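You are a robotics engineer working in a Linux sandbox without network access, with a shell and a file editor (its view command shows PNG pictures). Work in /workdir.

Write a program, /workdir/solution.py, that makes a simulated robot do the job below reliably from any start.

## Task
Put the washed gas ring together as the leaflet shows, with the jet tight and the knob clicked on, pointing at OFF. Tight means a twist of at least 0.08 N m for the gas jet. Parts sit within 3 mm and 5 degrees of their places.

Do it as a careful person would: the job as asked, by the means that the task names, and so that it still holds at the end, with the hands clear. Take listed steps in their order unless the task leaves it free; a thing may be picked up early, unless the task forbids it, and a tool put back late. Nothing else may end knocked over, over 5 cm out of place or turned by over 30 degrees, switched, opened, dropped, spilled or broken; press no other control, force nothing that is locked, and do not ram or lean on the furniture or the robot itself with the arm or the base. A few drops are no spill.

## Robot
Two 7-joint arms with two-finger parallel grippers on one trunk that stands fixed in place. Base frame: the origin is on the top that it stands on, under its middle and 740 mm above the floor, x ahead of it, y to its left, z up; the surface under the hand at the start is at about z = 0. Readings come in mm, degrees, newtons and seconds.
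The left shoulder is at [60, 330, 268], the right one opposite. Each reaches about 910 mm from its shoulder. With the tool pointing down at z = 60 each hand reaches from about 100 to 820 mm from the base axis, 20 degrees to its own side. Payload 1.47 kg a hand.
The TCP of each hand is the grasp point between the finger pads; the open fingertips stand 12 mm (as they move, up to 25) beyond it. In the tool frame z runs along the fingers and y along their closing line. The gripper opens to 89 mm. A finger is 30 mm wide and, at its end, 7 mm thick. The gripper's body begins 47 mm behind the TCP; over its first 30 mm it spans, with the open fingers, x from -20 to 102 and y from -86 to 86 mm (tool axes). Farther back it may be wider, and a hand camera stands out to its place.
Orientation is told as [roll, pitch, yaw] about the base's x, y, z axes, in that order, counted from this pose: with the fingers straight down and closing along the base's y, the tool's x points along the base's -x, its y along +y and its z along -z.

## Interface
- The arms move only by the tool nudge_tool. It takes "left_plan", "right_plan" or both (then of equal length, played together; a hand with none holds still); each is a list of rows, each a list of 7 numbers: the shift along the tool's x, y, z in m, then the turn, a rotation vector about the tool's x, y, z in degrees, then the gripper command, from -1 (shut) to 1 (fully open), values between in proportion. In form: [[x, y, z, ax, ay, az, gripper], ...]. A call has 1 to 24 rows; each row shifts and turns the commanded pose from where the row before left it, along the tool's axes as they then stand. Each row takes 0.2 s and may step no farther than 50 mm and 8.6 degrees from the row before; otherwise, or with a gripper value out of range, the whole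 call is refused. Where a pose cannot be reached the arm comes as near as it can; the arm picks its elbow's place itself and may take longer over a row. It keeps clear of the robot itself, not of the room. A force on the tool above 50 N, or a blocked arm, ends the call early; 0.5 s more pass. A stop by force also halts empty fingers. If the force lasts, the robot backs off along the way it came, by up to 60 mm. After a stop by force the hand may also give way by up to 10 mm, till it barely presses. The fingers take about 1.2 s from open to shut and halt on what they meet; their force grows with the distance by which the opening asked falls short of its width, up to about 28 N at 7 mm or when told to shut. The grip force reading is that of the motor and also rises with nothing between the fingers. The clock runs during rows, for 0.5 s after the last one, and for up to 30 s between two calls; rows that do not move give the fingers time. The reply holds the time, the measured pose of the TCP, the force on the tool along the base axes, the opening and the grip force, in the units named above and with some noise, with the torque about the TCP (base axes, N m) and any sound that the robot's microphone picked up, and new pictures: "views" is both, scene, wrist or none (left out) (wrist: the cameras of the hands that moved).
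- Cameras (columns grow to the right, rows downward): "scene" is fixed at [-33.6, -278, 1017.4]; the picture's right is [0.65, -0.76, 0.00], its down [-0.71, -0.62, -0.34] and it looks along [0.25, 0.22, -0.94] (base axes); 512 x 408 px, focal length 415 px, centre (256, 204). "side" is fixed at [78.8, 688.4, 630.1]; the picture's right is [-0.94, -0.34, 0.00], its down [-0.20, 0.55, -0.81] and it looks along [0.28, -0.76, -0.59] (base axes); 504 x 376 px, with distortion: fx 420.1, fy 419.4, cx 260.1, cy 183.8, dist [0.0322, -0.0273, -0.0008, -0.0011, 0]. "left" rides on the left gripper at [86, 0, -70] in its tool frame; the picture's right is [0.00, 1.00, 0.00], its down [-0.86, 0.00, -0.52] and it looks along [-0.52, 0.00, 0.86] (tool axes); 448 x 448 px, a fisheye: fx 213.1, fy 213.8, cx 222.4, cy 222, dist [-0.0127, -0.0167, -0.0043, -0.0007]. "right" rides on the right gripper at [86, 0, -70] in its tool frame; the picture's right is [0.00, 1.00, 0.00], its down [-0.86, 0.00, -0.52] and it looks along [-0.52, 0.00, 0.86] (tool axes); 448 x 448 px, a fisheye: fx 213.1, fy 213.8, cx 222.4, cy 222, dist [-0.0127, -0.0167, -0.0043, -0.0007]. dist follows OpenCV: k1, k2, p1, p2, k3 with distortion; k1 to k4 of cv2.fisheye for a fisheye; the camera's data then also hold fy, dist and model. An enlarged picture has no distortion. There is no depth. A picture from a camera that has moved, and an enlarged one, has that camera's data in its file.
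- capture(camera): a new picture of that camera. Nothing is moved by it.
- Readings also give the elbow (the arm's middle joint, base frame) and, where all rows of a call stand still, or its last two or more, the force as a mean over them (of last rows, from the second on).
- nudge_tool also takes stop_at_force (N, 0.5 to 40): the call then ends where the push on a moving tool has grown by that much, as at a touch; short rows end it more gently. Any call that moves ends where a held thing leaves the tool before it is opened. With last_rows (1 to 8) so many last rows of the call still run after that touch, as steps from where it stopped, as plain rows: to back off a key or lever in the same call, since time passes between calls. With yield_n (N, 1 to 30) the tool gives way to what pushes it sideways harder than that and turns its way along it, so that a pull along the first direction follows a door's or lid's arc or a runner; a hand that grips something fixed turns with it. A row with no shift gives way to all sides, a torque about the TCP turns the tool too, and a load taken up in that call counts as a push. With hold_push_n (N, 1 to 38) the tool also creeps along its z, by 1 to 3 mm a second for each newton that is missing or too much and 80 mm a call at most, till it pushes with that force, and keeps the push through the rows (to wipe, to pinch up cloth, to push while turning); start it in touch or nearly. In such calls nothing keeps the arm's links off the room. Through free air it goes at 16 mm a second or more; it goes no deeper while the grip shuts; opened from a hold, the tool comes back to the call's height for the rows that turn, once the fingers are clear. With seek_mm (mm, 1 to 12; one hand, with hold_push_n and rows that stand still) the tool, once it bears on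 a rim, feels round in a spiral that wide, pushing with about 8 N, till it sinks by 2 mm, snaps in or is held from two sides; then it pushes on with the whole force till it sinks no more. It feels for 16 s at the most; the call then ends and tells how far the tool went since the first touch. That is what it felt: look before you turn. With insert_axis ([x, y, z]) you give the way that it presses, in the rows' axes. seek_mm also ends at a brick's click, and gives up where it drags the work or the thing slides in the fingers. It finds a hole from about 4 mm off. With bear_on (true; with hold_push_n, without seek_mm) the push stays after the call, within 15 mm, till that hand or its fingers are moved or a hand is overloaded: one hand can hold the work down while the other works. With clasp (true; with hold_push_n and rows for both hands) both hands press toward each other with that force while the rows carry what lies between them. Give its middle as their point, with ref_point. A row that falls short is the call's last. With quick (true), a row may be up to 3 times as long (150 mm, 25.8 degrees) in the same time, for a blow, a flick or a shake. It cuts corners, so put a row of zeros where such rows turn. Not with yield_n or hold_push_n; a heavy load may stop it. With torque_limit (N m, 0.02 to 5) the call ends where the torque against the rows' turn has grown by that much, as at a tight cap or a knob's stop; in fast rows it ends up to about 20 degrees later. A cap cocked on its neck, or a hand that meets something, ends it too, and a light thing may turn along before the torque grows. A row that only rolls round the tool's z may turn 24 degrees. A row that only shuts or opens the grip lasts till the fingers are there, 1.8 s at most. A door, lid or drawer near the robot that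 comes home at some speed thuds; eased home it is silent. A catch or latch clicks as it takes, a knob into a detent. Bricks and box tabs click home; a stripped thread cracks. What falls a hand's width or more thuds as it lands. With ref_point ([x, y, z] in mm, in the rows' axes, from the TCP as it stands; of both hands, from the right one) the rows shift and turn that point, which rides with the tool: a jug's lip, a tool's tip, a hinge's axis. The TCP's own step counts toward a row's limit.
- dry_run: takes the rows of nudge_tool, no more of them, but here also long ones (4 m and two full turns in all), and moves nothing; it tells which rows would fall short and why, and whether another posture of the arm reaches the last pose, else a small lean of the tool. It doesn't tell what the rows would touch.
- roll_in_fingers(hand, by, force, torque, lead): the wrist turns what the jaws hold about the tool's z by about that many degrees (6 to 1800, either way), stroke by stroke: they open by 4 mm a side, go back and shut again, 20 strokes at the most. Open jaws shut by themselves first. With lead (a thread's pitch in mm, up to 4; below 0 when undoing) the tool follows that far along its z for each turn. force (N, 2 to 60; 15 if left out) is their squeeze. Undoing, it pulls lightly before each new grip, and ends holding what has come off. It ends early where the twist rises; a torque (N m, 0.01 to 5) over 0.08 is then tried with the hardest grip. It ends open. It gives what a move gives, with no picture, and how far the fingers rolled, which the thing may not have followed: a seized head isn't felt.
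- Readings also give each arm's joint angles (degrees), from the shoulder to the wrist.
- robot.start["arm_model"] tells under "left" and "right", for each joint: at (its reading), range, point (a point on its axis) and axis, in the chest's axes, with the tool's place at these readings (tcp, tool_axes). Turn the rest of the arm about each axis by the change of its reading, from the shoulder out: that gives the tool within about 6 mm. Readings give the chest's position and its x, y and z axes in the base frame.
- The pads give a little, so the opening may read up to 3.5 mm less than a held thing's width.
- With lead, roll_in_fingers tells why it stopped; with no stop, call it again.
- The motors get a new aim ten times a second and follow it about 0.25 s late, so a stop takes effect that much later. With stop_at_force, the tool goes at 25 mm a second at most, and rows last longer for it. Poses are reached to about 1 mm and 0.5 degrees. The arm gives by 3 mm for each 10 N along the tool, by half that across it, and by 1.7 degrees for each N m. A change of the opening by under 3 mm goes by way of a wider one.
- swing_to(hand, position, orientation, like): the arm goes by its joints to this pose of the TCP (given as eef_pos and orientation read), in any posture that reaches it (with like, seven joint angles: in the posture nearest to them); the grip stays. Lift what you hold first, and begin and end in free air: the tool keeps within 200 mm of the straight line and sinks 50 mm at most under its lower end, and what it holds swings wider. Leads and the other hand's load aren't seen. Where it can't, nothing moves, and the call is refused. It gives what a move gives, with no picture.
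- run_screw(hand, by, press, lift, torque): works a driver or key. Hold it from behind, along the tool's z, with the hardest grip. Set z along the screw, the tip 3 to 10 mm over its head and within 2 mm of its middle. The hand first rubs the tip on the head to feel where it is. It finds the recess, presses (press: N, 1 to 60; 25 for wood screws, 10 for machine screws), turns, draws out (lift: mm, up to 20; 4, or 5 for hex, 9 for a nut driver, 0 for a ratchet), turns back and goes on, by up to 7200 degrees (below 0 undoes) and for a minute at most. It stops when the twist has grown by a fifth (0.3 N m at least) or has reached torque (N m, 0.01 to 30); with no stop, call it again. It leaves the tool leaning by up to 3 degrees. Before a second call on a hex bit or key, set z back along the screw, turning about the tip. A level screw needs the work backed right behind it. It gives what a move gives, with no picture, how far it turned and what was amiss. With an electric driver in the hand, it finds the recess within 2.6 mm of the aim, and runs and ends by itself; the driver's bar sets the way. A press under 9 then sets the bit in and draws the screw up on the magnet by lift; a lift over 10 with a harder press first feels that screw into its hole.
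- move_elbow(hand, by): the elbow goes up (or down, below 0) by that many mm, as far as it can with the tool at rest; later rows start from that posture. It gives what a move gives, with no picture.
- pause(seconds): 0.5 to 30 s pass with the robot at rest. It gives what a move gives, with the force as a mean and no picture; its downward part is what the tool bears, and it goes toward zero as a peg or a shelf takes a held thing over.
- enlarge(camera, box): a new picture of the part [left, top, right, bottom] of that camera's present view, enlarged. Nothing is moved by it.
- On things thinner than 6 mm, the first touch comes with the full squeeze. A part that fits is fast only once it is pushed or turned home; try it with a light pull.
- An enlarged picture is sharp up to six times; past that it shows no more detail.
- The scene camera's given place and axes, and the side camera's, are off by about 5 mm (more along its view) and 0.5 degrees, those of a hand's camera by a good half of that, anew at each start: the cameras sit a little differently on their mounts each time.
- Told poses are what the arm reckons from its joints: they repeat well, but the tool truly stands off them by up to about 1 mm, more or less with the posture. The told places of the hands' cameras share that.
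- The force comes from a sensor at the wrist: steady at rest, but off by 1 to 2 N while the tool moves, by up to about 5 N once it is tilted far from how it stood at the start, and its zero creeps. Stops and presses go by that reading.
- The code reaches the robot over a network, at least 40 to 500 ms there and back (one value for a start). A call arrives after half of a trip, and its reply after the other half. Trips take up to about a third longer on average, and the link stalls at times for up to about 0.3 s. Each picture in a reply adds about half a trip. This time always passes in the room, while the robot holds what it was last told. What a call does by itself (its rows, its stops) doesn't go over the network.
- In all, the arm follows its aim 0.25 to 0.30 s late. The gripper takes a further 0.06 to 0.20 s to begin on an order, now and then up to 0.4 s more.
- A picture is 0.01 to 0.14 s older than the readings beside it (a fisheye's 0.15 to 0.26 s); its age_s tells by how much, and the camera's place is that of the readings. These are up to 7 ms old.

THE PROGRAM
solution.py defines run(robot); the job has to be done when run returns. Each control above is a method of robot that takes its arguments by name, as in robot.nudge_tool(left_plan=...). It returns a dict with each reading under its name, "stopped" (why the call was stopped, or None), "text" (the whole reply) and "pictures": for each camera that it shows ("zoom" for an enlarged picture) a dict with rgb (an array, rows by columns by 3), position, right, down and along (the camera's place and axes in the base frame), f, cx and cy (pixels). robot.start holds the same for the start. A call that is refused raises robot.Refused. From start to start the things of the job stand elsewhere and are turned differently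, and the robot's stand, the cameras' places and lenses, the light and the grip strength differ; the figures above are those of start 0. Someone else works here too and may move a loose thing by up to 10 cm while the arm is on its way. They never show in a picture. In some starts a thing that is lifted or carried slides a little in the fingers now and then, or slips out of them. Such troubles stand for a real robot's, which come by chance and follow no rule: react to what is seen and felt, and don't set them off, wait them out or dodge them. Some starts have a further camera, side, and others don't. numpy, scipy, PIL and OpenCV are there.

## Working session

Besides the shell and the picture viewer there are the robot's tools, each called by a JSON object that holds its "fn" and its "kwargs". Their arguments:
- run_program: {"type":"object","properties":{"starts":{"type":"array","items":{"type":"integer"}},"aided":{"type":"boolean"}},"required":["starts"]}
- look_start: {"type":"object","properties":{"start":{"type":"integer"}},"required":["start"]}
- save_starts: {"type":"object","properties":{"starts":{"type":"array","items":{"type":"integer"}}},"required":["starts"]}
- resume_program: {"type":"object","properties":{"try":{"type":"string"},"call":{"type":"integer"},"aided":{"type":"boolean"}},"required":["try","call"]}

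Start 0 reads:
t: 0.0
left_eef_pos: [377.3, 105.3, 375.1]
left_orientation: [0.0, 0.0, 0.1]
left_contact_force: [0.0, 0.0, 0.0]
left_wrist_torque: [0.0, 0.0, 0.0]
left_grip_width: 88.8
left_grasp_force: 0.1
left_joint angles: [49.3, -17.1, -11.4, 109.9, -3.4, 86.8, -141.5]
left_elbow: [44.2, 365.0, 562.9]
right_eef_pos: [409.1, -215.4, 289.8]
right_orientation: [0.0, 0.0, 0.1]
right_contact_force: [0.0, 0.0, 0.0]
right_wrist_torque: [0.0, 0.0, 0.0]
right_grip_width: 88.8
right_grasp_force: 0.1
right_joint angles: [79.2, -35.7, -47.6, 126.8, -25.9, 80.1, -137.7]
right_elbow: [71.9, -477.0, 527.0]
chest position: [-0.1, 0.1, 268.0]
chest axes: [[1.0, 0.0004, 0.0], [-0.0004, 1.0, 0.0], [0.0, 0.0, 1.0]]
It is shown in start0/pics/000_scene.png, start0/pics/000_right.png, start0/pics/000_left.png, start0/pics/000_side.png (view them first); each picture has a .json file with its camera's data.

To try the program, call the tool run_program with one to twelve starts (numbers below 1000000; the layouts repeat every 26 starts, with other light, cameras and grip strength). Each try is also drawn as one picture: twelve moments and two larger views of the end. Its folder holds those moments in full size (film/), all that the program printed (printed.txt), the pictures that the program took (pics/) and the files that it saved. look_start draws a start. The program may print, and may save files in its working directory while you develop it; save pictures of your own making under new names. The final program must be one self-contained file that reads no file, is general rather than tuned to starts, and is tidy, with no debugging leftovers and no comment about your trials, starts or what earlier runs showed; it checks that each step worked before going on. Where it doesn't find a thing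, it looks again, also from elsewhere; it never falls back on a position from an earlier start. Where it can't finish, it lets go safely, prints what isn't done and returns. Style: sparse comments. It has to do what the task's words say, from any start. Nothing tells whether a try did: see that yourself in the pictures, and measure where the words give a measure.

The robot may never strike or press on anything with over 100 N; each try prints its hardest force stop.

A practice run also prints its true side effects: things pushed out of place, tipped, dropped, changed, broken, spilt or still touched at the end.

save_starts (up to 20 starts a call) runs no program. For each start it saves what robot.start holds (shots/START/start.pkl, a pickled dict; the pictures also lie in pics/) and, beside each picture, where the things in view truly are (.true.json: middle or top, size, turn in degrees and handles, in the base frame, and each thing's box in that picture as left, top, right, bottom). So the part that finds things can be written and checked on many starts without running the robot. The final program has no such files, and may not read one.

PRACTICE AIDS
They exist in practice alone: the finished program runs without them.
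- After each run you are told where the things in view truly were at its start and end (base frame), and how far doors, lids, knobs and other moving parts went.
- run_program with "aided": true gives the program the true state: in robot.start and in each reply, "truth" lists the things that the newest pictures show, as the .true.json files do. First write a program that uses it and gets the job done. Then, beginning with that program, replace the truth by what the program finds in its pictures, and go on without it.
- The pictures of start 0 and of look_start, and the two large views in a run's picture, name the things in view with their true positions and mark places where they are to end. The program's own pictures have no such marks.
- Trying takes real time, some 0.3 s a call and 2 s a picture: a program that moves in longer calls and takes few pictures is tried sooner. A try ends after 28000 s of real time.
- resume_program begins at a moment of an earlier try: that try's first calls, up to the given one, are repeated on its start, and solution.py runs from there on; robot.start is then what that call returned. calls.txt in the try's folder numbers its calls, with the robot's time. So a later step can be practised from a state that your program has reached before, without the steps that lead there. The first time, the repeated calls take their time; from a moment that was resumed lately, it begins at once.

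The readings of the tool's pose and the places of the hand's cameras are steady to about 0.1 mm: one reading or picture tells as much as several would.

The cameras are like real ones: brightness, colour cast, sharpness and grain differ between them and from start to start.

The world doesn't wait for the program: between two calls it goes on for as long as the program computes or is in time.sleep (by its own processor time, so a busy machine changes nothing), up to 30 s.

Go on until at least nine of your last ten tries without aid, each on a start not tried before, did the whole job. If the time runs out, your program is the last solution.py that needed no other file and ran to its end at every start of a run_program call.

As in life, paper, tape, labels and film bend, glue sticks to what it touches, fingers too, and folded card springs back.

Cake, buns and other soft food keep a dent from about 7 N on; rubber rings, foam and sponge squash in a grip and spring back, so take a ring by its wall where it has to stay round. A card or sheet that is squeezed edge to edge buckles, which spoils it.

```bash
cd /workdir; ls -laR . | head -50; for f in start0/pics/*.json; do echo $f; cat $f; echo; done; nproc; free -g; python3 -c "import cv2, scipy, numpy; print(cv2.__version__, scipy.__version__, numpy.__version__)"
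```

```text
.:
total 16
drwxr-xr-x  4 agent agent 4096 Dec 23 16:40 .
drwxr-xr-x 22 root  root  4096 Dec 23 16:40 ..
drwxr-xr-x  2 agent agent 4096 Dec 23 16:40 pics
drwxr-xr-x  3 agent agent 4096 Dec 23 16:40 start0

./pics:
total 8
drwxr-xr-x 2 agent agent 4096 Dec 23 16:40 .
drwxr-xr-x 4 agent agent 4096 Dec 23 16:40 ..

./start0:
total 12
drwxr-xr-x 3 agent agent 4096 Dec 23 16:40 .
drwxr-xr-x 4 agent agent 4096 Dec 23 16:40 ..
drwxr-xr-x 2 agent agent 4096 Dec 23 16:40 pics

./start0/pics:
total 1232
drwxr-xr-x 2 agent agent   4096 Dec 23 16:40 .
drwxr-xr-x 3 agent agent   4096 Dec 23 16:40 ..
-rw-r--r-- 1 agent agent    273 Jan  1  1970 000_left.json
-rw-r--r-- 1 agent agent 283781 Jan  1  1970 000_left.png
-rw-r--r-- 1 agent agent    274 Jan  1  1970 000_right.json
-rw-r--r-- 1 agent agent 290514 Jan  1  1970 000_right.png
-rw-r--r-- 1 agent agent    195 Jan  1  1970 000_scene.json
-rw-r--r-- 1 agent agent 378008 Jan  1  1970 000_scene.png
-rw-r--r-- 1 agent agent    273 Jan  1  1970 000_side.json
-rw-r--r-- 1 agent agent 277373 Jan  1  1970 000_side.png
start0/pics/000_left.json
{"position": [291.5, 105.7, 444.6], "right": [-0.0012, 1.0, -0.0012], "down": [0.8558, 0.0017, 0.5173], "along": [0.5173, -0.0005, -0.8558], "f": 213.1, "cx": 222.4, "cy": 222.0, "fy": 213.8, "dist": [-0.0127, -0.0167, -0.0043, -0.0007], "model": "fisheye", "age_s": 0.243}
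start0/pics/000_right.json
{"position": [322.5, -215.2, 359.3], "right": [-0.0015, 1.0, -0.0011], "down": [0.8564, 0.0018, 0.5163], "along": [0.5163, -0.0002, -0.8564], "f": 213.1, "cx": 222.4, "cy": 222.0, "fy": 213.8, "dist": [-0.0127, -0.0167, -0.0043, -0.0007], "model": "fisheye", "age_s": 0.227}
start0/pics/000_scene.json
{"position": [-33.6, -278.0, 1017.4], "right": [0.6532, -0.7572, 0.0], "down": [-0.7133, -0.6154, -0.3355], "along": [0.254, 0.2191, -0.942], "f": 415.0, "cx": 256.0, "cy": 204.0, "age_s": 0.022}
start0/pics/000_side.json
{"position": [78.8, 688.4, 630.1], "right": [-0.94, -0.3411, 0.0], "down": [-0.2006, 0.5529, -0.8087], "along": [0.2758, -0.7602, -0.5882], "f": 420.1, "cx": 260.1, "cy": 183.8, "fy": 419.4, "dist": [0.0322, -0.0273, -0.0008, -0.0011, 0], "model": "radial", "age_s": 0.022}
2
               total        used        free      shared  buff/cache   available
Mem:               3           0           3           0           0           3
Swap:              0           0           0
4.12.0 1.16.1 2.3.5
```

View /workdir/start0/pics/000_scene.png

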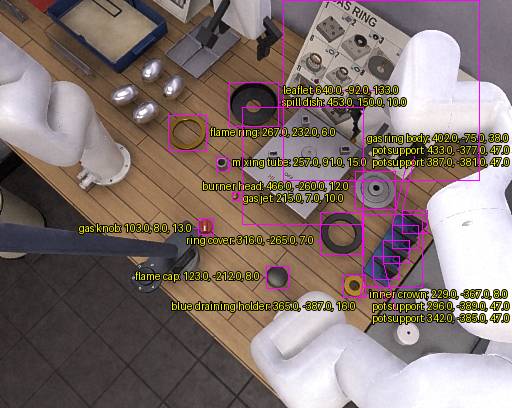

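View /workdir/start0/pics/000_right.png

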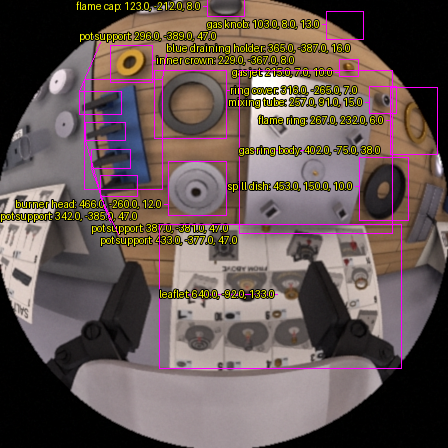

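View /workdir/start0/pics/000_left.png

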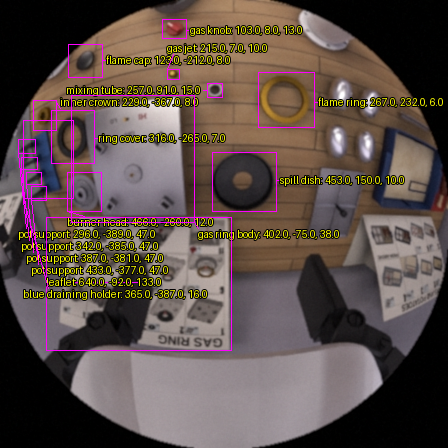

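View /workdir/start0/pics/000_side.png

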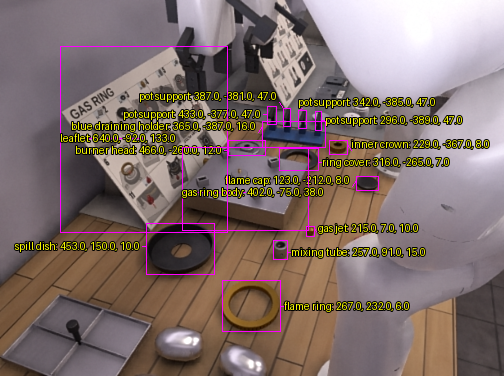

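{"fn": "save_starts", "kwargs": {"starts": [0,1,2,3,4,5,6,7,8,9,10,11,12,13,14,15,16,17,18,19]}}

```text
shots/0: start.pkl, pics/000_scene.true.json, pics/000_right.true.json, pics/000_left.true.json, pics/000_side.true.json
shots/1: start.pkl, pics/000_scene.true.json, pics/000_right.true.json, pics/000_left.true.json, pics/000_side.true.json
shots/2: start.pkl, pics/000_scene.true.json, pics/000_right.true.json, pics/000_left.true.json, pics/000_side.true.json
shots/3: start.pkl, pics/000_scene.true.json, pics/000_right.true.json, pics/000_left.true.json, pics/000_side.true.json
shots/4: start.pkl, pics/000_scene.true.json, pics/000_right.true.json, pics/000_left.true.json, pics/000_side.true.json
shots/5: start.pkl, pics/000_scene.true.json, pics/000_right.true.json, pics/000_left.true.json, pics/000_side.true.json
shots/6: start.pkl, pics/000_scene.true.json, pics/000_right.true.json, pics/000_left.true.json, pics/000_side.true.json
shots/7: start.pkl, pics/000_scene.true.json, pics/000_right.true.json, pics/000_left.true.json, pics/000_side.true.json
shots/8: start.pkl, pics/000_scene.true.json, pics/000_right.true.json, pics/000_left.true.json, pics/000_side.true.json
shots/9: start.pkl, pics/000_scene.true.json, pics/000_right.true.json, pics/000_left.true.json, pics/000_side.true.json
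shots/10: start.pkl, pics/000_scene.true.json, pics/000_right.true.json, pics/000_left.true.json, pics/000_side.true.json
shots/11: start.pkl, pics/000_scene.true.json, pics/000_right.true.json, pics/000_left.true.json, pics/000_side.true.json
shots/12: start.pkl, pics/000_scene.true.json, pics/000_right.true.json, pics/000_left.true.json, pics/000_side.true.json
shots/13: start.pkl, pics/000_scene.true.json, pics/000_right.true.json, pics/000_left.true.json, pics/000_side.true.json
shots/14: start.pkl, pics/000_scene.true.json, pics/000_right.true.json, pics/000_left.true.json, pics/000_side.true.json
shots/15: start.pkl, pics/000_scene.true.json, pics/000_right.true.json, pics/000_left.true.json, pics/000_side.true.json
shots/16: start.pkl, pics/000_scene.true.json, pics/000_right.true.json, pics/000_left.true.json, pics/000_side.true.json
shots/17: start.pkl, pics/000_scene.true.json, pics/000_right.true.json, pics/000_left.true.json, pics/000_side.true.json
shots/18: start.pkl, pics/000_scene.true.json, pics/000_right.true.json, pics/000_left.true.json, pics/000_side.true.json
shots/19: start.pkl, pics/000_scene.true.json, pics/000_right.true.json, pics/000_left.true.json, pics/000_side.true.json
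```

{"fn": "save_starts", "kwargs": {"starts": [20,21,22,23,24,25]}}

```text
shots/20: start.pkl, pics/000_scene.true.json, pics/000_right.true.json, pics/000_left.true.json, pics/000_side.true.json
shots/21: start.pkl, pics/000_scene.true.json, pics/000_right.true.json, pics/000_left.true.json, pics/000_side.true.json
shots/22: start.pkl, pics/000_scene.true.json, pics/000_right.true.json, pics/000_left.true.json, pics/000_side.true.json
shots/23: start.pkl, pics/000_scene.true.json, pics/000_right.true.json, pics/000_left.true.json, pics/000_side.true.json
shots/24: start.pkl, pics/000_scene.true.json, pics/000_right.true.json, pics/000_left.true.json, pics/000_side.true.json
shots/25: start.pkl, pics/000_scene.true.json, pics/000_right.true.json, pics/000_left.true.json, pics/000_side.true.json
```

```bash
cd /workdir; ls shots/0 shots/0/pics; cat shots/0/pics/000_scene.true.json; echo; python3 -c "
import pickle
d=pickle.load(open('shots/0/start.pkl','rb'))
for k,v in d.items():
    if k=='pictures':
        for c,p in v.items(): print(c,{a:(b if a!='rgb' else b.shape) for a,b in p.items()})
    else: print(k,repr(v))
"
```

```text
shots/0:
pics
start.pkl

shots/0/pics:
000_left.json
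000_left.png
000_left.true.json
000_right.json
000_right.png
000_right.true.json
000_scene.json
000_scene.png
000_scene.true.json
000_side.json
000_side.png
000_side.true.json
{"time_s": 0.0, "things": [{"name": "spill dish", "centre": [453.0, 150.0, 10.0], "size": [138.0, 138.0, 19.0], "yaw": -88.0, "tilt": 0, "foot_top_z": [0.0, 19.0], "box": [229, 82, 278, 126]}, {"name": "mixing tube", "centre": [257.0, 91.0, 15.0], "size": [28.0, 28.0, 30.0], "yaw": -151.0, "tilt": 0, "foot_top_z": [0.0, 30.0], "box": [216, 157, 228, 171]}, {"name": "burner head", "centre": [466.0, -260.0, 12.0], "size": [104.0, 104.0, 24.0], "yaw": -86.0, "tilt": 0, "foot_top_z": [0.0, 24.0], "box": [355, 171, 395, 209]}, {"name": "flame ring", "centre": [267.0, 232.0, 6.0], "size": [104.0, 104.0, 12.0], "yaw": -88.0, "tilt": 0, "foot_top_z": [0.0, 12.0], "box": [168, 115, 206, 150]}, {"name": "ring cover", "centre": [316.0, -265.0, 7.0], "size": [108.0, 108.0, 13.0], "yaw": -90.0, "tilt": 0, "foot_top_z": [0.0, 13.0], "box": [320, 212, 363, 254]}, {"name": "inner crown", "centre": [229.0, -367.0, 8.0], "size": [50.0, 50.0, 16.0], "yaw": 1.0, "tilt": 0, "foot_top_z": [0.0, 16.0], "box": [343, 275, 365, 297]}, {"name": "flame cap", "centre": [123.0, -212.0, 8.0], "size": [54.0, 54.0, 15.0], "yaw": 114.0, "tilt": 0, "foot_top_z": [0.0, 15.0], "box": [266, 266, 288, 288]}, {"name": "pot support", "centre": [296.0, -389.0, 47.0], "size": [62.0, 10.0, 70.0], "yaw": -85.0, "tilt": 1, "foot_top_z": [11.0, 82.0], "box": [373, 256, 399, 279]}, {"name": "pot support", "centre": [342.0, -385.0, 47.0], "size": [62.0, 10.0, 70.0], "yaw": -85.0, "tilt": 1, "foot_top_z": [11.0, 82.0], "box": [383, 240, 409, 263]}, {"name": "pot support", "centre": [387.0, -381.0, 47.0], "size": [62.0, 10.0, 70.0], "yaw": -85.0, "tilt":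 1, "foot_top_z": [11.0, 82.0], "box": [392, 225, 418, 248]}, {"name": "pot support", "centre": [433.0, -377.0, 47.0], "size": [62.0, 10.0, 70.0], "yaw": -85.0, "tilt": 1, "foot_top_z": [11.0, 82.0], "box": [402, 210, 427, 233]}, {"name": "gas jet", "centre": [215.0, 7.0, 10.0], "size": [18.0, 18.0, 19.0], "yaw": -77.0, "tilt": 0, "foot_top_z": [0.0, 19.0], "box": [232, 192, 239, 200]}, {"name": "gas knob", "centre": [103.0, 8.0, 13.0], "size": [36.0, 36.0, 25.0], "yaw": 134.0, "tilt": 0, "foot_top_z": [0.0, 25.0], "box": [198, 218, 213, 234]}, {"name": "gas ring body", "centre": [402.0, -75.0, 38.0], "size": [208.0, 268.0, 76.0], "yaw": -90.0, "tilt": 0, "foot_top_z": [0.0, 76.0], "box": [242, 107, 363, 224]}, {"name": "leaflet", "centre": [640.0, -92.0, 133.0], "size": [420.0, 193.0, 265.0], "yaw": -90.0, "tilt": 0, "foot_top_z": [0.0, 265.0], "box": [283, 0, 479, 180]}, {"name": "blue draining holder", "centre": [365.0, -387.0, 16.0], "size": [68.0, 180.0, 32.0], "yaw": -85.0, "tilt": 0, "foot_top_z": [0.0, 32.0], "box": [362, 214, 422, 287]}]}
stopped None
text 't: 0.0\nleft_eef_pos: [377.3, 105.3, 375.1]\nleft_orientation: [0.0, 0.0, 0.1]\nleft_contact_force: [0.0, 0.0, 0.0]\nleft_wrist_torque: [0.0, 0.0, 0.0]\nleft_grip_width: 88.8\nleft_grasp_force: 0.1\nleft_joint angles: [49.3, -17.1, -11.4, 109.9, -3.4, 86.8, -141.5]\nleft_elbow: [44.2, 365.0, 562.9]\nright_eef_pos: [409.1, -215.4, 289.8]\nright_orientation: [0.0, 0.0, 0.1]\nright_contact_force: [0.0, 0.0, 0.0]\nright_wrist_torque: [0.0, 0.0, 0.0]\nright_grip_width: 88.8\nright_grasp_force: 0.1\nright_joint angles: [79.2, -35.7, -47.6, 126.8, -25.9, 80.1, -137.7]\nright_elbow: [71.9, -477.0, 527.0]\nchest position: [-0.1, 0.1, 268.0]\nchest axes: [[1.0, 0.0004, 0.0], [-0.0004, 1.0, 0.0], [0.0, 0.0, 1.0]]'
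t 0.0
left_eef_pos [377.3, 105.3, 375.1]
left_orientation [0.0, 0.0, 0.1]
left_contact_force [0.0, 0.0, 0.0]
left_wrist_torque [0.0, 0.0, 0.0]
left_grip_width 88.8
left_grasp_force 0.1
left_joint angles [49.3, -17.1, -11.4, 109.9, -3.4, 86.8, -141.5]
left_elbow [44.2, 365.0, 562.9]
right_eef_pos [409.1, -215.4, 289.8]
right_orientation [0.0, 0.0, 0.1]
right_contact_force [0.0, 0.0, 0.0]
right_wrist_torque [0.0, 0.0, 0.0]
right_grip_width 88.8
right_grasp_force 0.1
right_joint angles [79.2, -35.7, -47.6, 126.8, -25.9, 80.1, -137.7]
right_elbow [71.9, -477.0, 527.0]
chest position [-0.1, 0.1, 268.0]
chest axes [[1.0, 0.0004, 0.0], [-0.0004, 1.0, 0.0], [0.0, 0.0, 1.0]]
scene {'position': array([ -33.6, -278. , 1017.4]), 'right': array([ 0.6532, -0.7572,  0.    ]), 'down': array([-0.7133, -0.6154, -0.3355]), 'along': array([ 0.254 ,  0.2191, -0.942 ]), 'f': 415.0, 'cx': 256.0, 'cy': 204.0, 'age_s': 0.022, 'rgb': (408, 512, 3)}
right {'position': array([ 322.5, -215.2,  359.3]), 'right': array([-0.0015,  1.    , -0.0011]), 'down': array([0.8564, 0.0018, 0.5163]), 'along': array([ 5.163e-01, -2.000e-04, -8.564e-01]), 'f': 213.1, 'cx': 222.4, 'cy': 222.0, 'fy': 213.8, 'dist': array([-0.0127, -0.0167, -0.0043, -0.0007]), 'model': 'fisheye', 'age_s': 0.227, 'rgb': (448, 448, 3)}
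left {'position': array([291.5, 105.7, 444.6]), 'right': array([-0.0012,  1.    , -0.0012]), 'down': array([0.8558, 0.0017, 0.5173]), 'along': array([ 5.173e-01, -5.000e-04, -8.558e-01]), 'f': 213.1, 'cx': 222.4, 'cy': 222.0, 'fy': 213.8, 'dist': array([-0.0127, -0.0167, -0.0043, -0.0007]), 'model': 'fisheye', 'age_s': 0.243, 'rgb': (448, 448, 3)}
side {'position': array([ 78.8, 688.4, 630.1]), 'right': array([-0.94  , -0.3411,  0.    ]), 'down': array([-0.2006,  0.5529, -0.8087]), 'along': array([ 0.2758, -0.7602, -0.5882]), 'f': 420.1, 'cx': 260.1, 'cy': 183.8, 'fy': 419.4, 'dist': array([ 0.0322, -0.0273, -0.0008, -0.0011,  0.    ]), 'model': 'radial', 'age_s': 0.022, 'rgb': (376, 504, 3)}
arm_model {'left': {'at': [49.26, -17.05, -11.43, 109.86, -3.35, 86.84, -141.47], 'range': [[-175.0, 175.0], [-116.0, 118.0], [-175.0, 175.0], [-3.0, 181.0], [-175.0, 175.0], [-95.0, 178.0], [-175.0, 175.0]], 'point': [[60.0, 330.0, 0.0], [60.0, 330.0, 0.0], [3.9, 395.1, 280.2], [43.9, 364.6, 295.2], [317.7, 152.7, 353.9], [317.7, 152.7, 353.9], [377.2, 105.3, 256.9]], 'axis': [[0.0, 0.0, -1.0], [0.7576, 0.6527, 0.0], [0.1914, -0.2222, -0.956], [0.6189, 0.7833, -0.0581], [-0.7815, 0.6215, 0.0544], [0.6225, 0.7826, 0.0002], [-0.0006, 0.0002, 1.0]], 'slides': [False, False, False, False, False, False, False], 'tcp': [377.3, 105.3, 107.1], 'tool_axes': [[-1.0, -0.0006, -0.0006], [-0.0006, 1.0, -0.0002], [0.0006, -0.0002, -1.0]]}, 'right': {'at': [79.22, -35.67, -47.63, 126.8, -25.93, 80.12, -137.74], 'range': [[-175.0, 175.0], [-116.0, 118.0], [-175.0, 175.0], [-3.0, 181.0], [-175.0, 175.0], [-95.0, 178.0], [-175.0, 175.0]], 'point': [[60.0, -330.0, 0.0], [60.0, -330.0, 0.0], [28.1, -497.9, 238.1], [71.5, -476.9, 258.7], [352.7, -266.7, 268.5], [352.7, -266.7, 268.5], [408.8, -215.5, 171.4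]], 'axis': [[0.0, 0.0, 1.0], [-0.9824, 0.187, 0.0], [-0.109, -0.5729, 0.8124], [-0.5499, 0.7156, 0.4308], [0.7284, 0.6632, -0.172], [-0.6733, 0.7394, 0.0001], [-0.0003, -0.0001, -1.0]], 'slides': [False, False, False, False, False, False, False], 'tcp': [408.8, -215.6, 21.6], 'tool_axes': [[-1.0, -0.001, 0.0003], [-0.001, 1.0, -0.0001], [-0.0003, -0.0001, -1.0]]}}
```

```bash
cd /workdir; python3 -c "
import json,pickle,glob
for s in range(26):
    T={}
    for c in ['scene','left','right','side']:
        try: d=json.load(open(f'shots/{s}/pics/000_{c}.true.json'))
        except: continue
        for t in d['things']:
            T[(t['name'],tuple(t['centre']))]=t
    st=pickle.load(open(f'shots/{s}/start.pkl','rb'))
    print('---',s,list(st['pictures']),st['left_eef_pos'],st['right_eef_pos'],st['chest position'], st['pictures']['scene']['position'])
    print('; '.join(f\"{t['name']} {[int(x) for x in t['centre']]} {int(t['yaw'])}\" for t in T.values()))
    if s<3: print([(t['name'],t['size']) for t in T.values()])
"
python3 -c "
from PIL import Image
import pickle
for k in range(3):
    im=Image.new('RGB',(512*3,408*3))
    for i in range(9):
        s=k*9+i
        if s>25: break
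        st=pickle.load(open(f'/workdir/shots/{s}/start.pkl','rb'))
        im.paste(Image.fromarray(st['pictures']['scene']['rgb']),((i%3)*512,(i//3)*408))
    im.save(f'/workdir/m{k}.png')
"
```

```text
--- 0 ['scene', 'right', 'left', 'side'] [377.3, 105.3, 375.1] [409.1, -215.4, 289.8] [-0.1, 0.1, 268.0] [ -33.6 -278.  1017.4]
spill dish [453, 150, 10] -88; mixing tube [257, 91, 15] -151; burner head [466, -260, 12] -86; flame ring [267, 232, 6] -88; ring cover [316, -265, 7] -90; inner crown [229, -367, 8] 1; flame cap [123, -212, 8] 114; pot support [296, -389, 47] -85; pot support [342, -385, 47] -85; pot support [387, -381, 47] -85; pot support [433, -377, 47] -85; gas jet [215, 7, 10] -77; gas knob [103, 8, 13] 134; gas ring body [402, -75, 38] -90; leaflet [640, -92, 133] -90; blue draining holder [365, -387, 16] -85
[('spill dish', [138.0, 138.0, 19.0]), ('mixing tube', [28.0, 28.0, 30.0]), ('burner head', [104.0, 104.0, 24.0]), ('flame ring', [104.0, 104.0, 12.0]), ('ring cover', [108.0, 108.0, 13.0]), ('inner crown', [50.0, 50.0, 16.0]), ('flame cap', [54.0, 54.0, 15.0]), ('pot support', [62.0, 10.0, 70.0]), ('pot support', [62.0, 10.0, 70.0]), ('pot support', [62.0, 10.0, 70.0]), ('pot support', [62.0, 10.0, 70.0]), ('gas jet', [18.0, 18.0, 19.0]), ('gas knob', [36.0, 36.0, 25.0]), ('gas ring body', [208.0, 268.0, 76.0]), ('leaflet', [420.0, 193.0, 265.0]), ('blue draining holder', [68.0, 180.0, 32.0])]
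--- 1 ['scene', 'right', 'left', 'side'] [388.9, 43.9, 301.5] [249.1, -683.3, 322.1] [0.0, -0.1, 268.0] [  86.9 -179.7 1102. ]
spill dish [418, 22, 10] -89; mixing tube [148, -438, 15] -122; burner head [461, -360, 12] -88; flame ring [242, 114, 6] 18; ring cover [328, -369, 7] -88; inner crown [207, -316, 8] 42; flame cap [107, -86, 8] -126; pot support [295, -473, 47] -95; pot support [341, -478, 47] -95; pot support [387, -482, 47] -95; pot support [433, -486, 47] -95; gas jet [296, 12, 10] -134; gas knob [243, 11, 13] -170; clear mill barrel [328, -703, 35] -90; mill spindle [188, -797, 88] -90; white mill foot [203, -710, 15] -90
[('spill dish', [138.0, 138.0, 19.0]), ('mixing tube', [28.0, 28.0, 30.0]), ('burner head', [104.0, 104.0, 24.0]), ('flame ring', [104.0, 104.0, 12.0]), ('ring cover', [108.0, 108.0, 13.0]), ('inner crown', [50.0, 50.0, 16.0]), ('flame cap', [54.0, 54.0, 15.0]), ('pot support', [62.0, 10.0, 70.0]), ('pot support', [62.0, 10.0, 70.0]), ('pot support', [62.0, 10.0, 70.0]), ('pot support', [62.0, 10.0, 70.0]), ('gas jet', [18.0, 18.0, 19.0]), ('gas knob', [36.0, 36.0, 25.0]), ('clear mill barrel', [53.0, 52.0, 70.0]), ('mill spindle', [34.0, 34.0, 160.0]), ('white mill foot', [53.0, 50.0, 29.0])]
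--- 2 ['scene', 'right', 'left', 'side'] [439.6, 144.6, 293.9] [328.5, -213.9, 360.5] [0.1, -0.0, 268.0] [  26.3  -44.8 1064.7]
spill dish [445, 131, 10] -85; mixing tube [213, -132, 15] -84; burner head [451, -268, 12] -70; flame ring [283, 155, 6] -91; ring cover [254, -276, 7] -103; inner crown [175, 144, 8] 38; flame cap [83, -66, 8] 99; pot support [292, -394, 47] -88; pot support [338, -393, 47] -88; pot support [384, -392, 47] -88; pot support [430, -390, 47] -88; gas jet [157, 7, 10] -40; gas knob [191, 67, 13] -97; gas ring body [402, -75, 38] -90; foil-wrapped potato [343, 354, 24] 12; leaflet [634, -75, 133] -90
[('spill dish', [138.0, 138.0, 19.0]), ('mixing tube', [28.0, 28.0, 30.0]), ('burner head', [104.0, 104.0, 24.0]), ('flame ring', [104.0, 104.0, 12.0]), ('ring cover', [108.0, 108.0, 13.0]), ('inner crown', [50.0, 50.0, 16.0]), ('flame cap', [54.0, 54.0, 15.0]), ('pot support', [62.0, 10.0, 70.0]), ('pot support', [62.0, 10.0, 70.0]), ('pot support', [62.0, 10.0, 70.0]), ('pot support', [62.0, 10.0, 70.0]), ('gas jet', [18.0, 18.0, 19.0]), ('gas knob', [36.0, 36.0, 25.0]), ('gas ring body', [208.0, 268.0, 76.0]), ('foil-wrapped potato', [80.0, 52.0, 48.0]), ('leaflet', [420.0, 193.0, 265.0])]
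--- 3 ['scene', 'right', 'left', 'side'] [379.0, 97.7, 352.6] [350.0, -175.6, 358.8] [0.1, -0.0, 268.1] [-92.1  -6.6 788.3]
spill dish [430, 206, 10] -25; mixing tube [175, 40, 15] -29; burner head [539, -366, 12] 165; flame ring [243, 222, 6] -107; ring cover [328, -265, 7] -77; inner crown [178, -310, 8] -11; flame cap [209, -161, 8] -84; pot support [251, -389, 47] -87; pot support [297, -386, 47] -87; pot support [343, -384, 47] -87; pot support [389, -381, 47] -87; gas jet [179, -45, 10] 59; gas knob [296, 70, 13] 13; gas ring body [402, -75, 38] -90; leaflet [634, -75, 133] -90; blue draining holder [320, -389, 16] -87
--- 4 ['scene', 'right', 'left', 'side'] [373.8, 116.3, 298.9] [344.7, -186.2, 372.2] [0.2, -0.0, 267.9] [ 102.3   54.2 1033.9]
spill dish [440, 153, 10] -98; mixing tube [94, -231, 15] -29; burner head [457, -255, 12] -82; flame ring [264, 213, 6] 160; ring cover [316, -265, 7] -90; inner crown [140, -146, 8] -24; flame cap [193, -36, 8] 158; pot support [246, -377, 47] -87; pot support [292, -374, 47] -87; pot support [338, -372, 47] -87; pot support [384, -369, 47] -87; gas jet [172, 50, 10] -151; gas knob [103, 82, 13] 40; gas ring body [402, -75, 38] -90; foil-wrapped potato [343, 354, 24] 12; leaflet [634, -75, 133] -90
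--- 5 ['scene', 'right', 'left', 'side'] [311.9, 236.1, 374.9] [377.3, -105.3, 320.2] [0.0, -0.0, 268.0] [ 226.3  153.7 1133.9]
spill dish [435, 213, 10] 87; mixing tube [244, -225, 15] -145; burner head [577, -330, 12] 76; flame ring [266, 229, 6] -155; ring cover [343, -205, 7] -84; inner crown [125, -133, 8] 59; flame cap [205, 85, 8] -28; pot support [180, -338, 47] -91; pot support [226, -339, 47] -91; pot support [272, -339, 47] -91; pot support [318, -340, 47] -91; gas jet [182, 21, 10] 65; gas knob [117, 145, 13] -19; gas ring body [402, -25, 38] -90; leaflet [634, -25, 133] -90; foil-wrapped potato [343, 404, 24] 12
--- 6 ['scene', 'right', 'left', 'side'] [387.1, -61.0, 283.1] [68.6, -730.0, 343.3] [0.1, 0.1, 267.9] [ 434.1 -135.  1014.5]
spill dish [422, -135, 10] -97; mixing tube [265, -220, 15] 151; burner head [457, -564, 12] -85; flame ring [243, -75, 6] -179; ring cover [311, -567, 7] -97; inner crown [187, -443, 8] -147; flame cap [87, -594, 8] 127; pot support [274, -689, 47] -87; pot support [320, -687, 47] -87; pot support [366, -685, 47] -87; pot support [412, -682, 47] -87; gas jet [164, -330, 10] -76; gas knob [158, -259, 13] 76; foil-wrapped potato [343, 54, 24] 12; foil-wrapped potato [233, 54, 24] -10; foil-wrapped potato [343, 140, 24] 6
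--- 7 ['scene', 'right', 'left', 'side'] [423.0, 187.6, 265.5] [340.9, -192.4, 343.9] [-0.0, -0.2, 268.2] [ -25.3    6.1 1053.3]
spill dish [434, 184, 10] 75; mixing tube [222, -35, 15] 65; burner head [458, -261, 12] -100; flame ring [276, 196, 6] 89; ring cover [317, -266, 7] -93; inner crown [169, -351, 8] 146; flame cap [105, -129, 8] -102; pot support [306, -382, 47] -86; pot support [352, -378, 47] -86; pot support [398, -375, 47] -86; pot support [444, -372, 47] -86; gas jet [263, 87, 10] 148; gas knob [178, 128, 13] -134; foil-wrapped potato [343, 354, 24] 12; gas ring body [402, -75, 38] -90; potato rack [508, 397, 28] -90
--- 8 ['scene', 'right', 'left', 'side'] [462.9, -18.5, 323.6] [350.2, -469.6, 360.2] [0.1, -0.0, 268.3] [ 102.3  109.7 1030.3]
spill dish [418, 73, 10] 86; mixing tube [155, 45, 15] -143; burner head [443, -363, 12] -81; flame ring [258, 46, 6] -77; ring cover [304, -364, 7] -172; inner crown [169, -352, 8] 93; flame cap [127, -208, 8] -7; pot support [332, -483, 47] -93; pot support [378, -485, 47] -93; pot support [424, -488, 47] -93; pot support [470, -490, 47] -93; gas jet [218, -41, 10] 95; gas knob [220, -189, 13] 15; leaflet [634, -175, 133] -90; gas ring body [402, -175, 38] -90; blue draining holder [401, -490, 16] -93
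--- 9 ['scene', 'right', 'left', 'side'] [389.5, 37.6, 304.7] [428.0, -412.4, 286.5] [-0.1, 0.2, 267.9] [ 9.5100e+01 -3.0000e-01  1.0838e+03]
spill dish [379, 67, 10] -71; mixing tube [108, -435, 15] 18; burner head [468, -361, 12] -87; flame ring [186, 105, 6] -84; ring cover [235, -362, 7] -84; inner crown [353, -343, 8] -27; flame cap [162, -224, 8] 114; pot support [379, -485, 47] -93; pot support [425, -488, 47] -93; pot support [471, -491, 47] -93; pot support [517, -493, 47] -93; gas jet [182, -76, 10] -4; gas knob [185, -12, 13] 67; blue draining holder [448, -493, 16] -93; gas ring body [402, -175, 38] -90; foil-wrapped potato [343, 254, 24] 12
--- 10 ['scene', 'right', 'left', 'side'] [490.2, -1.1, 287.1] [68.2, -730.4, 305.5] [-0.1, 0.1, 268.1] [ 118.3 -611.  1042.1]
spill dish [441, -132, 10] -88; mixing tube [109, -464, 15] -40; burner head [466, -554, 12] -93; flame ring [283, -69, 6] 111; ring cover [111, -572, 7] 174; inner crown [219, -380, 8] -75; flame cap [221, -559, 8] 172; pot support [275, -665, 47] -92; pot support [321, -667, 47] -92; pot support [367, -668, 47] -92; pot support [413, -669, 47] -92; gas jet [158, -320, 10] 103; gas knob [202, -212, 13] -110; potato rack [508, 97, 28] -90; foil-wrapped potato [343, 54, 24] 12; top nut [130, -837, 9] -90
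--- 11 ['scene', 'right', 'left', 'side'] [383.5, 77.2, 359.8] [361.1, -289.1, 364.9] [-0.1, -0.1, 268.0] [  65.7 -252.  1102.9]
spill dish [401, 62, 10] -65; mixing tube [248, -351, 15] 39; burner head [433, -356, 12] -97; flame ring [225, 125, 6] 8; ring cover [99, -462, 7] -91; inner crown [153, -243, 8] 126; flame cap [108, -79, 8] 11; pot support [364, -483, 47] -85; pot support [410, -479, 47] -85; pot support [455, -476, 47] -85; pot support [501, -472, 47] -85; gas jet [219, -210, 10] 114; gas knob [237, 5, 13] -63; gas ring body [402, -175, 38] -90; foil-wrapped potato [343, 254, 24] 12; leaflet [634, -175, 133] -90
--- 12 ['scene', 'right', 'left', 'side'] [419.2, 196.5, 290.3] [375.2, -112.4, 300.4] [-0.0, -0.0, 268.1] [ -50.6   92.  1047.4]
spill dish [359, 269, 10] 102; mixing tube [156, -218, 15] -123; burner head [399, -206, 12] -83; flame ring [198, 211, 6] -100; ring cover [257, -204, 7] 174; inner crown [140, 46, 8] -71; flame cap [66, -179, 8] 94; pot support [172, -317, 47] -99; pot support [218, -324, 47] -99; pot support [263, -331, 47] -99; pot support [309, -338, 47] -99; gas jet [156, 112, 10] 41; gas knob [28, 120, 13] 136; gas ring body [352, -25, 38] -90; leaflet [584, -25, 133] -90; foil-wrapped potato [293, 404, 24] 12
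--- 13 ['scene', 'right', 'left', 'side'] [463.0, -13.4, 342.5] [68.2, -730.6, 319.6] [-0.0, 0.0, 267.9] [ 102.2 -611.6 1045.7]
spill dish [424, -112, 10] -93; mixing tube [96, -570, 15] 166; burner head [411, -555, 12] -86; flame ring [253, -139, 6] 115; ring cover [275, -551, 7] -92; inner crown [166, -406, 8] 56; flame cap [194, -688, 8] 97; pot support [266, -676, 47] -95; pot support [312, -679, 47] -95; pot support [358, -683, 47] -95; pot support [404, -687, 47] -95; gas jet [188, -329, 10] -45; gas knob [229, -253, 13] 12; top nut [130, -837, 9] -90; foil-wrapped potato [343, 54, 24] 12; white mill head [218, -823, 17] -90
--- 14 ['scene', 'right', 'left', 'side'] [372.4, 121.2, 321.9] [401.0, -230.5, 308.8] [-0.0, -0.1, 268.2] [-5.0000e+01  3.0000e-01  1.0402e+03]
spill dish [391, 232, 10] -94; mixing tube [160, -68, 15] -53; burner head [381, -208, 12] -85; flame ring [215, 163, 6] 156; ring cover [227, -209, 7] -101; inner crown [97, -22, 8] 98; flame cap [47, -226, 8] 120; pot support [201, -337, 47] -87; pot support [247, -335, 47] -87; pot support [293, -332, 47] -87; pot support [339, -330, 47] -87; gas jet [53, 93, 10] -125; gas knob [133, 46, 13] 68; gas ring body [352, -25, 38] -90; blue draining holder [270, -337, 16] -87; leaflet [584, -25, 133] -90
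--- 15 ['scene', 'right', 'left', 'side'] [388.0, -53.5, 308.5] [363.0, -527.0, 331.0] [0.1, -0.1, 268.1] [ -91.6   73.8 1353.4]
spill dish [425, 55, 10] -1; mixing tube [148, 10, 15] 58; burner head [438, -376, 12] 174; flame ring [260, 57, 6] 148; ring cover [304, -368, 7] -83; inner crown [198, -253, 8] -137; flame cap [87, -208, 8] 22; pot support [256, -486, 47] -92; pot support [302, -488, 47] -92; pot support [348, -489, 47] -92; pot support [394, -491, 47] -92; gas jet [181, -68, 10] 151; gas knob [82, -84, 13] -140; gas ring body [402, -175, 38] -90; blue draining holder [325, -492, 16] -92; mill collar [313, -617, 10] -90
--- 16 ['scene', 'right', 'left', 'side'] [390.2, -33.9, 275.3] [406.0, -386.1, 345.2] [0.1, 0.0, 268.0] [ 162.4    5.1 1015.1]
spill dish [444, 38, 10] -93; mixing tube [156, -160, 15] 25; burner head [446, -359, 12] -86; flame ring [283, 7, 6] 8; ring cover [306, -368, 7] -86; inner crown [62, -177, 8] 58; flame cap [152, -250, 8] 170; pot support [295, -479, 47] -93; pot support [341, -481, 47] -93; pot support [387, -483, 47] -93; pot support [433, -485, 47] -93; gas jet [94, -96, 10] -126; gas knob [175, 41, 13] -164; gas ring body [402, -175, 38] -90; leaflet [634, -175, 133] -90; blue draining holder [364, -486, 16] -93
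--- 17 ['scene', 'right', 'left', 'side'] [358.8, 157.4, 364.7] [350.3, -176.1, 363.1] [-0.1, 0.1, 268.0] [  -8.8    9.8 1103.3]
spill dish [439, 176, 10] -96; mixing tube [104, -109, 15] 166; burner head [507, -325, 12] -66; flame ring [279, 224, 6] -100; ring cover [293, -207, 7] -83; inner crown [88, -226, 8] 13; flame cap [175, -136, 8] 24; pot support [246, -343, 47] -85; pot support [292, -339, 47] -85; pot support [338, -335, 47] -85; pot support [384, -331, 47] -85; gas jet [207, 107, 10] 98; gas knob [110, 42, 13] 23; gas ring body [402, -25, 38] -90; blue draining holder [315, -340, 16] -85; leaflet [634, -25, 133] -90
--- 18 ['scene', 'right', 'left', 'side'] [352.7, 170.1, 337.3] [365.4, -141.0, 347.1] [-0.1, -0.0, 268.1] [  -5.9  -63.4 1049. ]
spill dish [395, 270, 10] -84; mixing tube [170, -16, 15] -41; burner head [406, -202, 12] -84; flame ring [233, 180, 6] 106; ring cover [260, -208, 7] -87; inner crown [101, -153, 8] 97; flame cap [115, -229, 8] -170; pot support [247, -319, 47] -93; pot support [293, -321, 47] -93; pot support [338, -324, 47] -93; pot support [384, -327, 47] -93; gas jet [118, -47, 10] 98; gas knob [55, 122, 13] 176; gas ring body [352, -25, 38] -90; leaflet [588, 13, 133] -90; blue draining holder [315, -326, 16] -93
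--- 19 ['scene', 'right', 'left', 'side'] [396.7, 238.6, 303.5] [438.3, -148.8, 271.4] [-0.0, 0.1, 268.0] [ 293.9   36.5 1504.4]
spill dish [436, 187, 10] -90; mixing tube [92, -40, 15] 62; burner head [534, -316, 12] 168; flame ring [285, 222, 6] -103; ring cover [332, -205, 7] -97; inner crown [190, -25, 8] -87; flame cap [134, 185, 8] 88; pot support [204, -317, 47] -99; pot support [250, -325, 47] -99; pot support [295, -332, 47] -99; pot support [341, -339, 47] -99; gas jet [237, 100, 10] -105; gas knob [100, 21, 13] -147; gas ring body [402, -25, 38] -90; leaflet [634, -25, 133] -90; foil-wrapped potato [343, 404, 24] 12
--- 20 ['scene', 'right', 'left', 'side'] [389.0, 45.8, 297.6] [242.6, -686.3, 328.3] [0.1, 0.0, 268.0] [  31.4 -212.9 1102.5]
spill dish [428, 50, 10] -159; mixing tube [205, -103, 15] 41; burner head [434, -354, 12] -87; flame ring [216, 144, 6] -91; ring cover [268, -362, 7] -84; inner crown [148, -399, 8] -147; flame cap [195, -195, 8] 42; pot support [280, -491, 47] -82; pot support [325, -484, 47] -82; pot support [371, -478, 47] -82; pot support [416, -471, 47] -82; gas jet [155, -118, 10] 37; gas knob [290, -19, 13] -56; clear mill barrel [328, -703, 35] -90; mill spindle [188, -797, 88] -90; white mill foot [203, -710, 15] -90
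--- 21 ['scene', 'right', 'left', 'side'] [426.0, 180.8, 286.6] [352.1, -171.8, 338.5] [0.1, 0.0, 268.1] [   2.2  -22.7 1034.4]
spill dish [346, 211, 10] -81; mixing tube [85, 5, 15] 159; burner head [371, -214, 12] -89; flame ring [194, 176, 6] 176; ring cover [241, -212, 7] -86; inner crown [152, -15, 8] -169; flame cap [56, -217, 8] 27; pot support [211, -328, 47] -86; pot support [257, -325, 47] -86; pot support [302, -322, 47] -86; pot support [348, -319, 47] -86; gas jet [165, 53, 10] 24; gas knob [84, 98, 13] 21; leaflet [584, -25, 133] -90; gas ring body [352, -25, 38] -90; foil-wrapped potato [293, 404, 24] 12
--- 22 ['scene', 'right', 'left', 'side'] [420.5, 193.2, 280.9] [416.3, -201.9, 297.5] [0.0, -0.0, 267.9] [ -31.4  -92.8 1020. ]
spill dish [365, 220, 10] 158; mixing tube [83, 138, 15] 113; burner head [377, -223, 12] -97; flame ring [203, 246, 6] -173; ring cover [248, -219, 7] -89; inner crown [81, -63, 8] 91; flame cap [106, -205, 8] 169; pot support [207, -329, 47] -93; pot support [253, -331, 47] -93; pot support [299, -333, 47] -93; pot support [345, -335, 47] -93; gas jet [223, 128, 10] 127; gas knob [164, 134, 13] -14; leaflet [584, -25, 133] -90; gas ring body [352, -25, 38] -90; blue draining holder [276, -336, 16] -93
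--- 23 ['scene', 'right', 'left', 'side'] [369.3, 130.3, 324.9] [432.0, -166.0, 266.8] [-0.1, -0.1, 267.9] [  27.6 -305.4  976.2]
spill dish [448, 178, 10] -95; mixing tube [155, -248, 15] -48; burner head [464, -203, 12] -83; flame ring [274, 196, 6] -111; ring cover [306, -209, 7] -99; inner crown [160, -63, 8] 81; flame cap [174, -155, 8] -46; pot support [234, -342, 47] -81; pot support [280, -335, 47] -81; pot support [325, -328, 47] -81; pot support [371, -321, 47] -81; gas jet [164, 122, 10] -105; gas knob [116, 198, 13] -24; gas ring body [402, -25, 38] -90; leaflet [636, -2, 133] -90; blue draining holder [303, -335, 16] -81
--- 24 ['scene', 'right', 'left', 'side'] [318.3, 36.3, 375.2] [414.3, -367.0, 289.9] [0.1, -0.0, 268.0] [122.3 173.  992.4]
spill dish [446, 95, 10] 176; mixing tube [207, -452, 15] 167; burner head [408, -328, 12] -94; flame ring [270, 149, 6] 168; ring cover [268, -312, 7] -81; inner crown [174, 35, 8] 4; flame cap [212, -177, 8] -81; pot support [316, -438, 47] -89; pot support [362, -437, 47] -89; pot support [408, -436, 47] -89; pot support [454, -436, 47] -89; gas jet [151, -83, 10] -64; gas knob [107, 41, 13] -146; blue draining holder [385, -440, 16] -89; gas ring body [402, -125, 38] -90; mill collar [313, -567, 10] -90
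--- 25 ['scene', 'right', 'left', 'side'] [389.8, -40.2, 305.7] [68.4, -730.2, 374.8] [0.0, 0.2, 267.9] [ 428.4 -596.7 1012.4]
spill dish [444, -99, 10] -176; mixing tube [234, -476, 15] -176; burner head [412, -561, 12] -97; flame ring [287, -116, 6] -178; ring cover [272, -572, 7] -95; inner crown [163, -379, 8] -31; flame cap [119, -600, 8] -77; pot support [269, -679, 47] -90; pot support [315, -679, 47] -90; pot support [361, -679, 47] -90; pot support [407, -679, 47] -90; gas jet [142, -266, 10] 50; gas knob [225, -232, 13] 26; foil-wrapped potato [343, 54, 24] 12; foil-wrapped potato [233, 54, 24] -10; foil-wrapped potato [343, 140, 24] 6
```

View /workdir/m0.png

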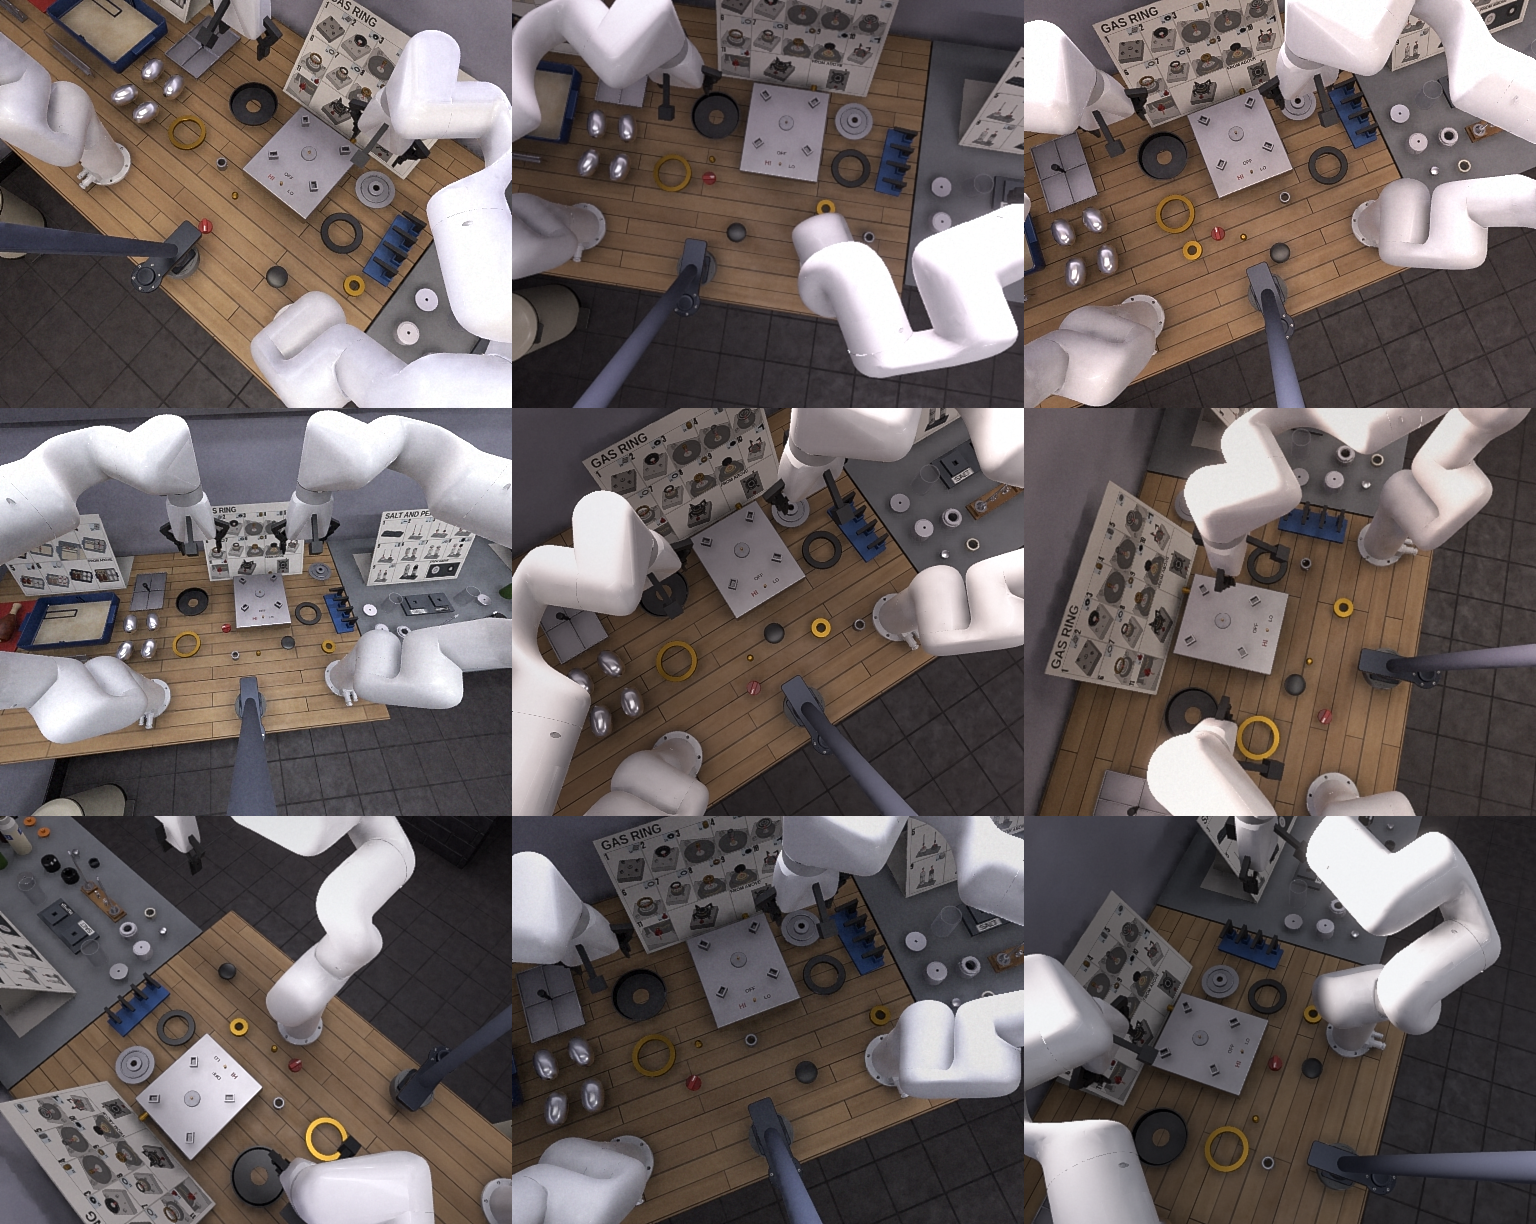

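```bash
cd /workdir; cat > base.py <<'EOF'
import numpy as np, cv2, pickle
from scipy.spatial.transform import Rotation as Rot
R0 = np.diag([-1.0, 1.0, -1.0])
def rpy(r,p,y): return Rot.from_euler('xyz',[r,p,y],degrees=True).as_matrix()@R0
class Bot:
    def __init__(s, robot):
        s.r=robot; s.last=robot.start; s.g={'left':1.0,'right':1.0}
    def pose(s,h): return np.array(s.last[h+'_eef_pos'],float), rpy(*s.last[h+'_orientation'])
    def rows(s,h,P,R,g=None,step=45,ang=8):
        p,Rc=s.pose(h); P=np.array(P,float)
        rv=Rot.from_matrix(Rc.T@R).as_rotvec(degrees=True)
        n=max(1,int(np.ceil(max(np.linalg.norm(P-p)/step,np.linalg.norm(rv)/ang))))
        out=[]
        for i in range(n):
            d=Rc.T@(P-p)/n/1000
            out.append([*map(float,d),*map(float,rv/n),s.g[h] if g is None else g])
            Rc=Rc@Rot.from_rotvec(rv/n,degrees=True).as_matrix()
        return out
    def go(s,h,P,R,g=None,step=45,ang=8,**kw):
        if g is not None: s.g[h]=g
        rows=s.rows(h,P,R,g,step,ang)
        for i in range(0,len(rows),24):
            s.last=s.r.nudge_tool(**{h+'_plan':rows[i:i+24]},**kw)
            if s.last['stopped']: print('stopped',s.last['stopped']); break
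        return s.last
def save(pic,name):
    cv2.imwrite(name+'.png',pic['rgb'][:,:,::-1]); pickle.dump(pic,open(name+'.pkl','wb'))
EOF
cat base.py > solution.py; cat >> solution.py <<'EOF'
def run(robot):
    b=Bot(robot)
    print(b.go('left',[300,350,330],rpy(0,0,0))['text'])
    r=b.go('right',[480,-92,300],rpy(0,-20,0),views='wrist'); print(r['text'])
    print({k:v for k,v in r.items() if k not in('pictures','text')})
    r=robot.enlarge(camera='right',box=[60,20,390,350]); print(r['text']); print({k:v for k,v in r['pictures']['zoom'].items() if k!='rgb'}, r['pictures']['zoom']['rgb'].shape)
    for x in (70,170,270):
        for y in (40,140,230):
            r=robot.enlarge(camera='right',box=[x,y,x+110,y+110])
    r=b.go('right',[420,-75,200],rpy(0,25,0),views='wrist'); print(r['text'])
    r=robot.enlarge(camera='right',box=[100,100,348,348])
EOF
```

```text
(no output)
```

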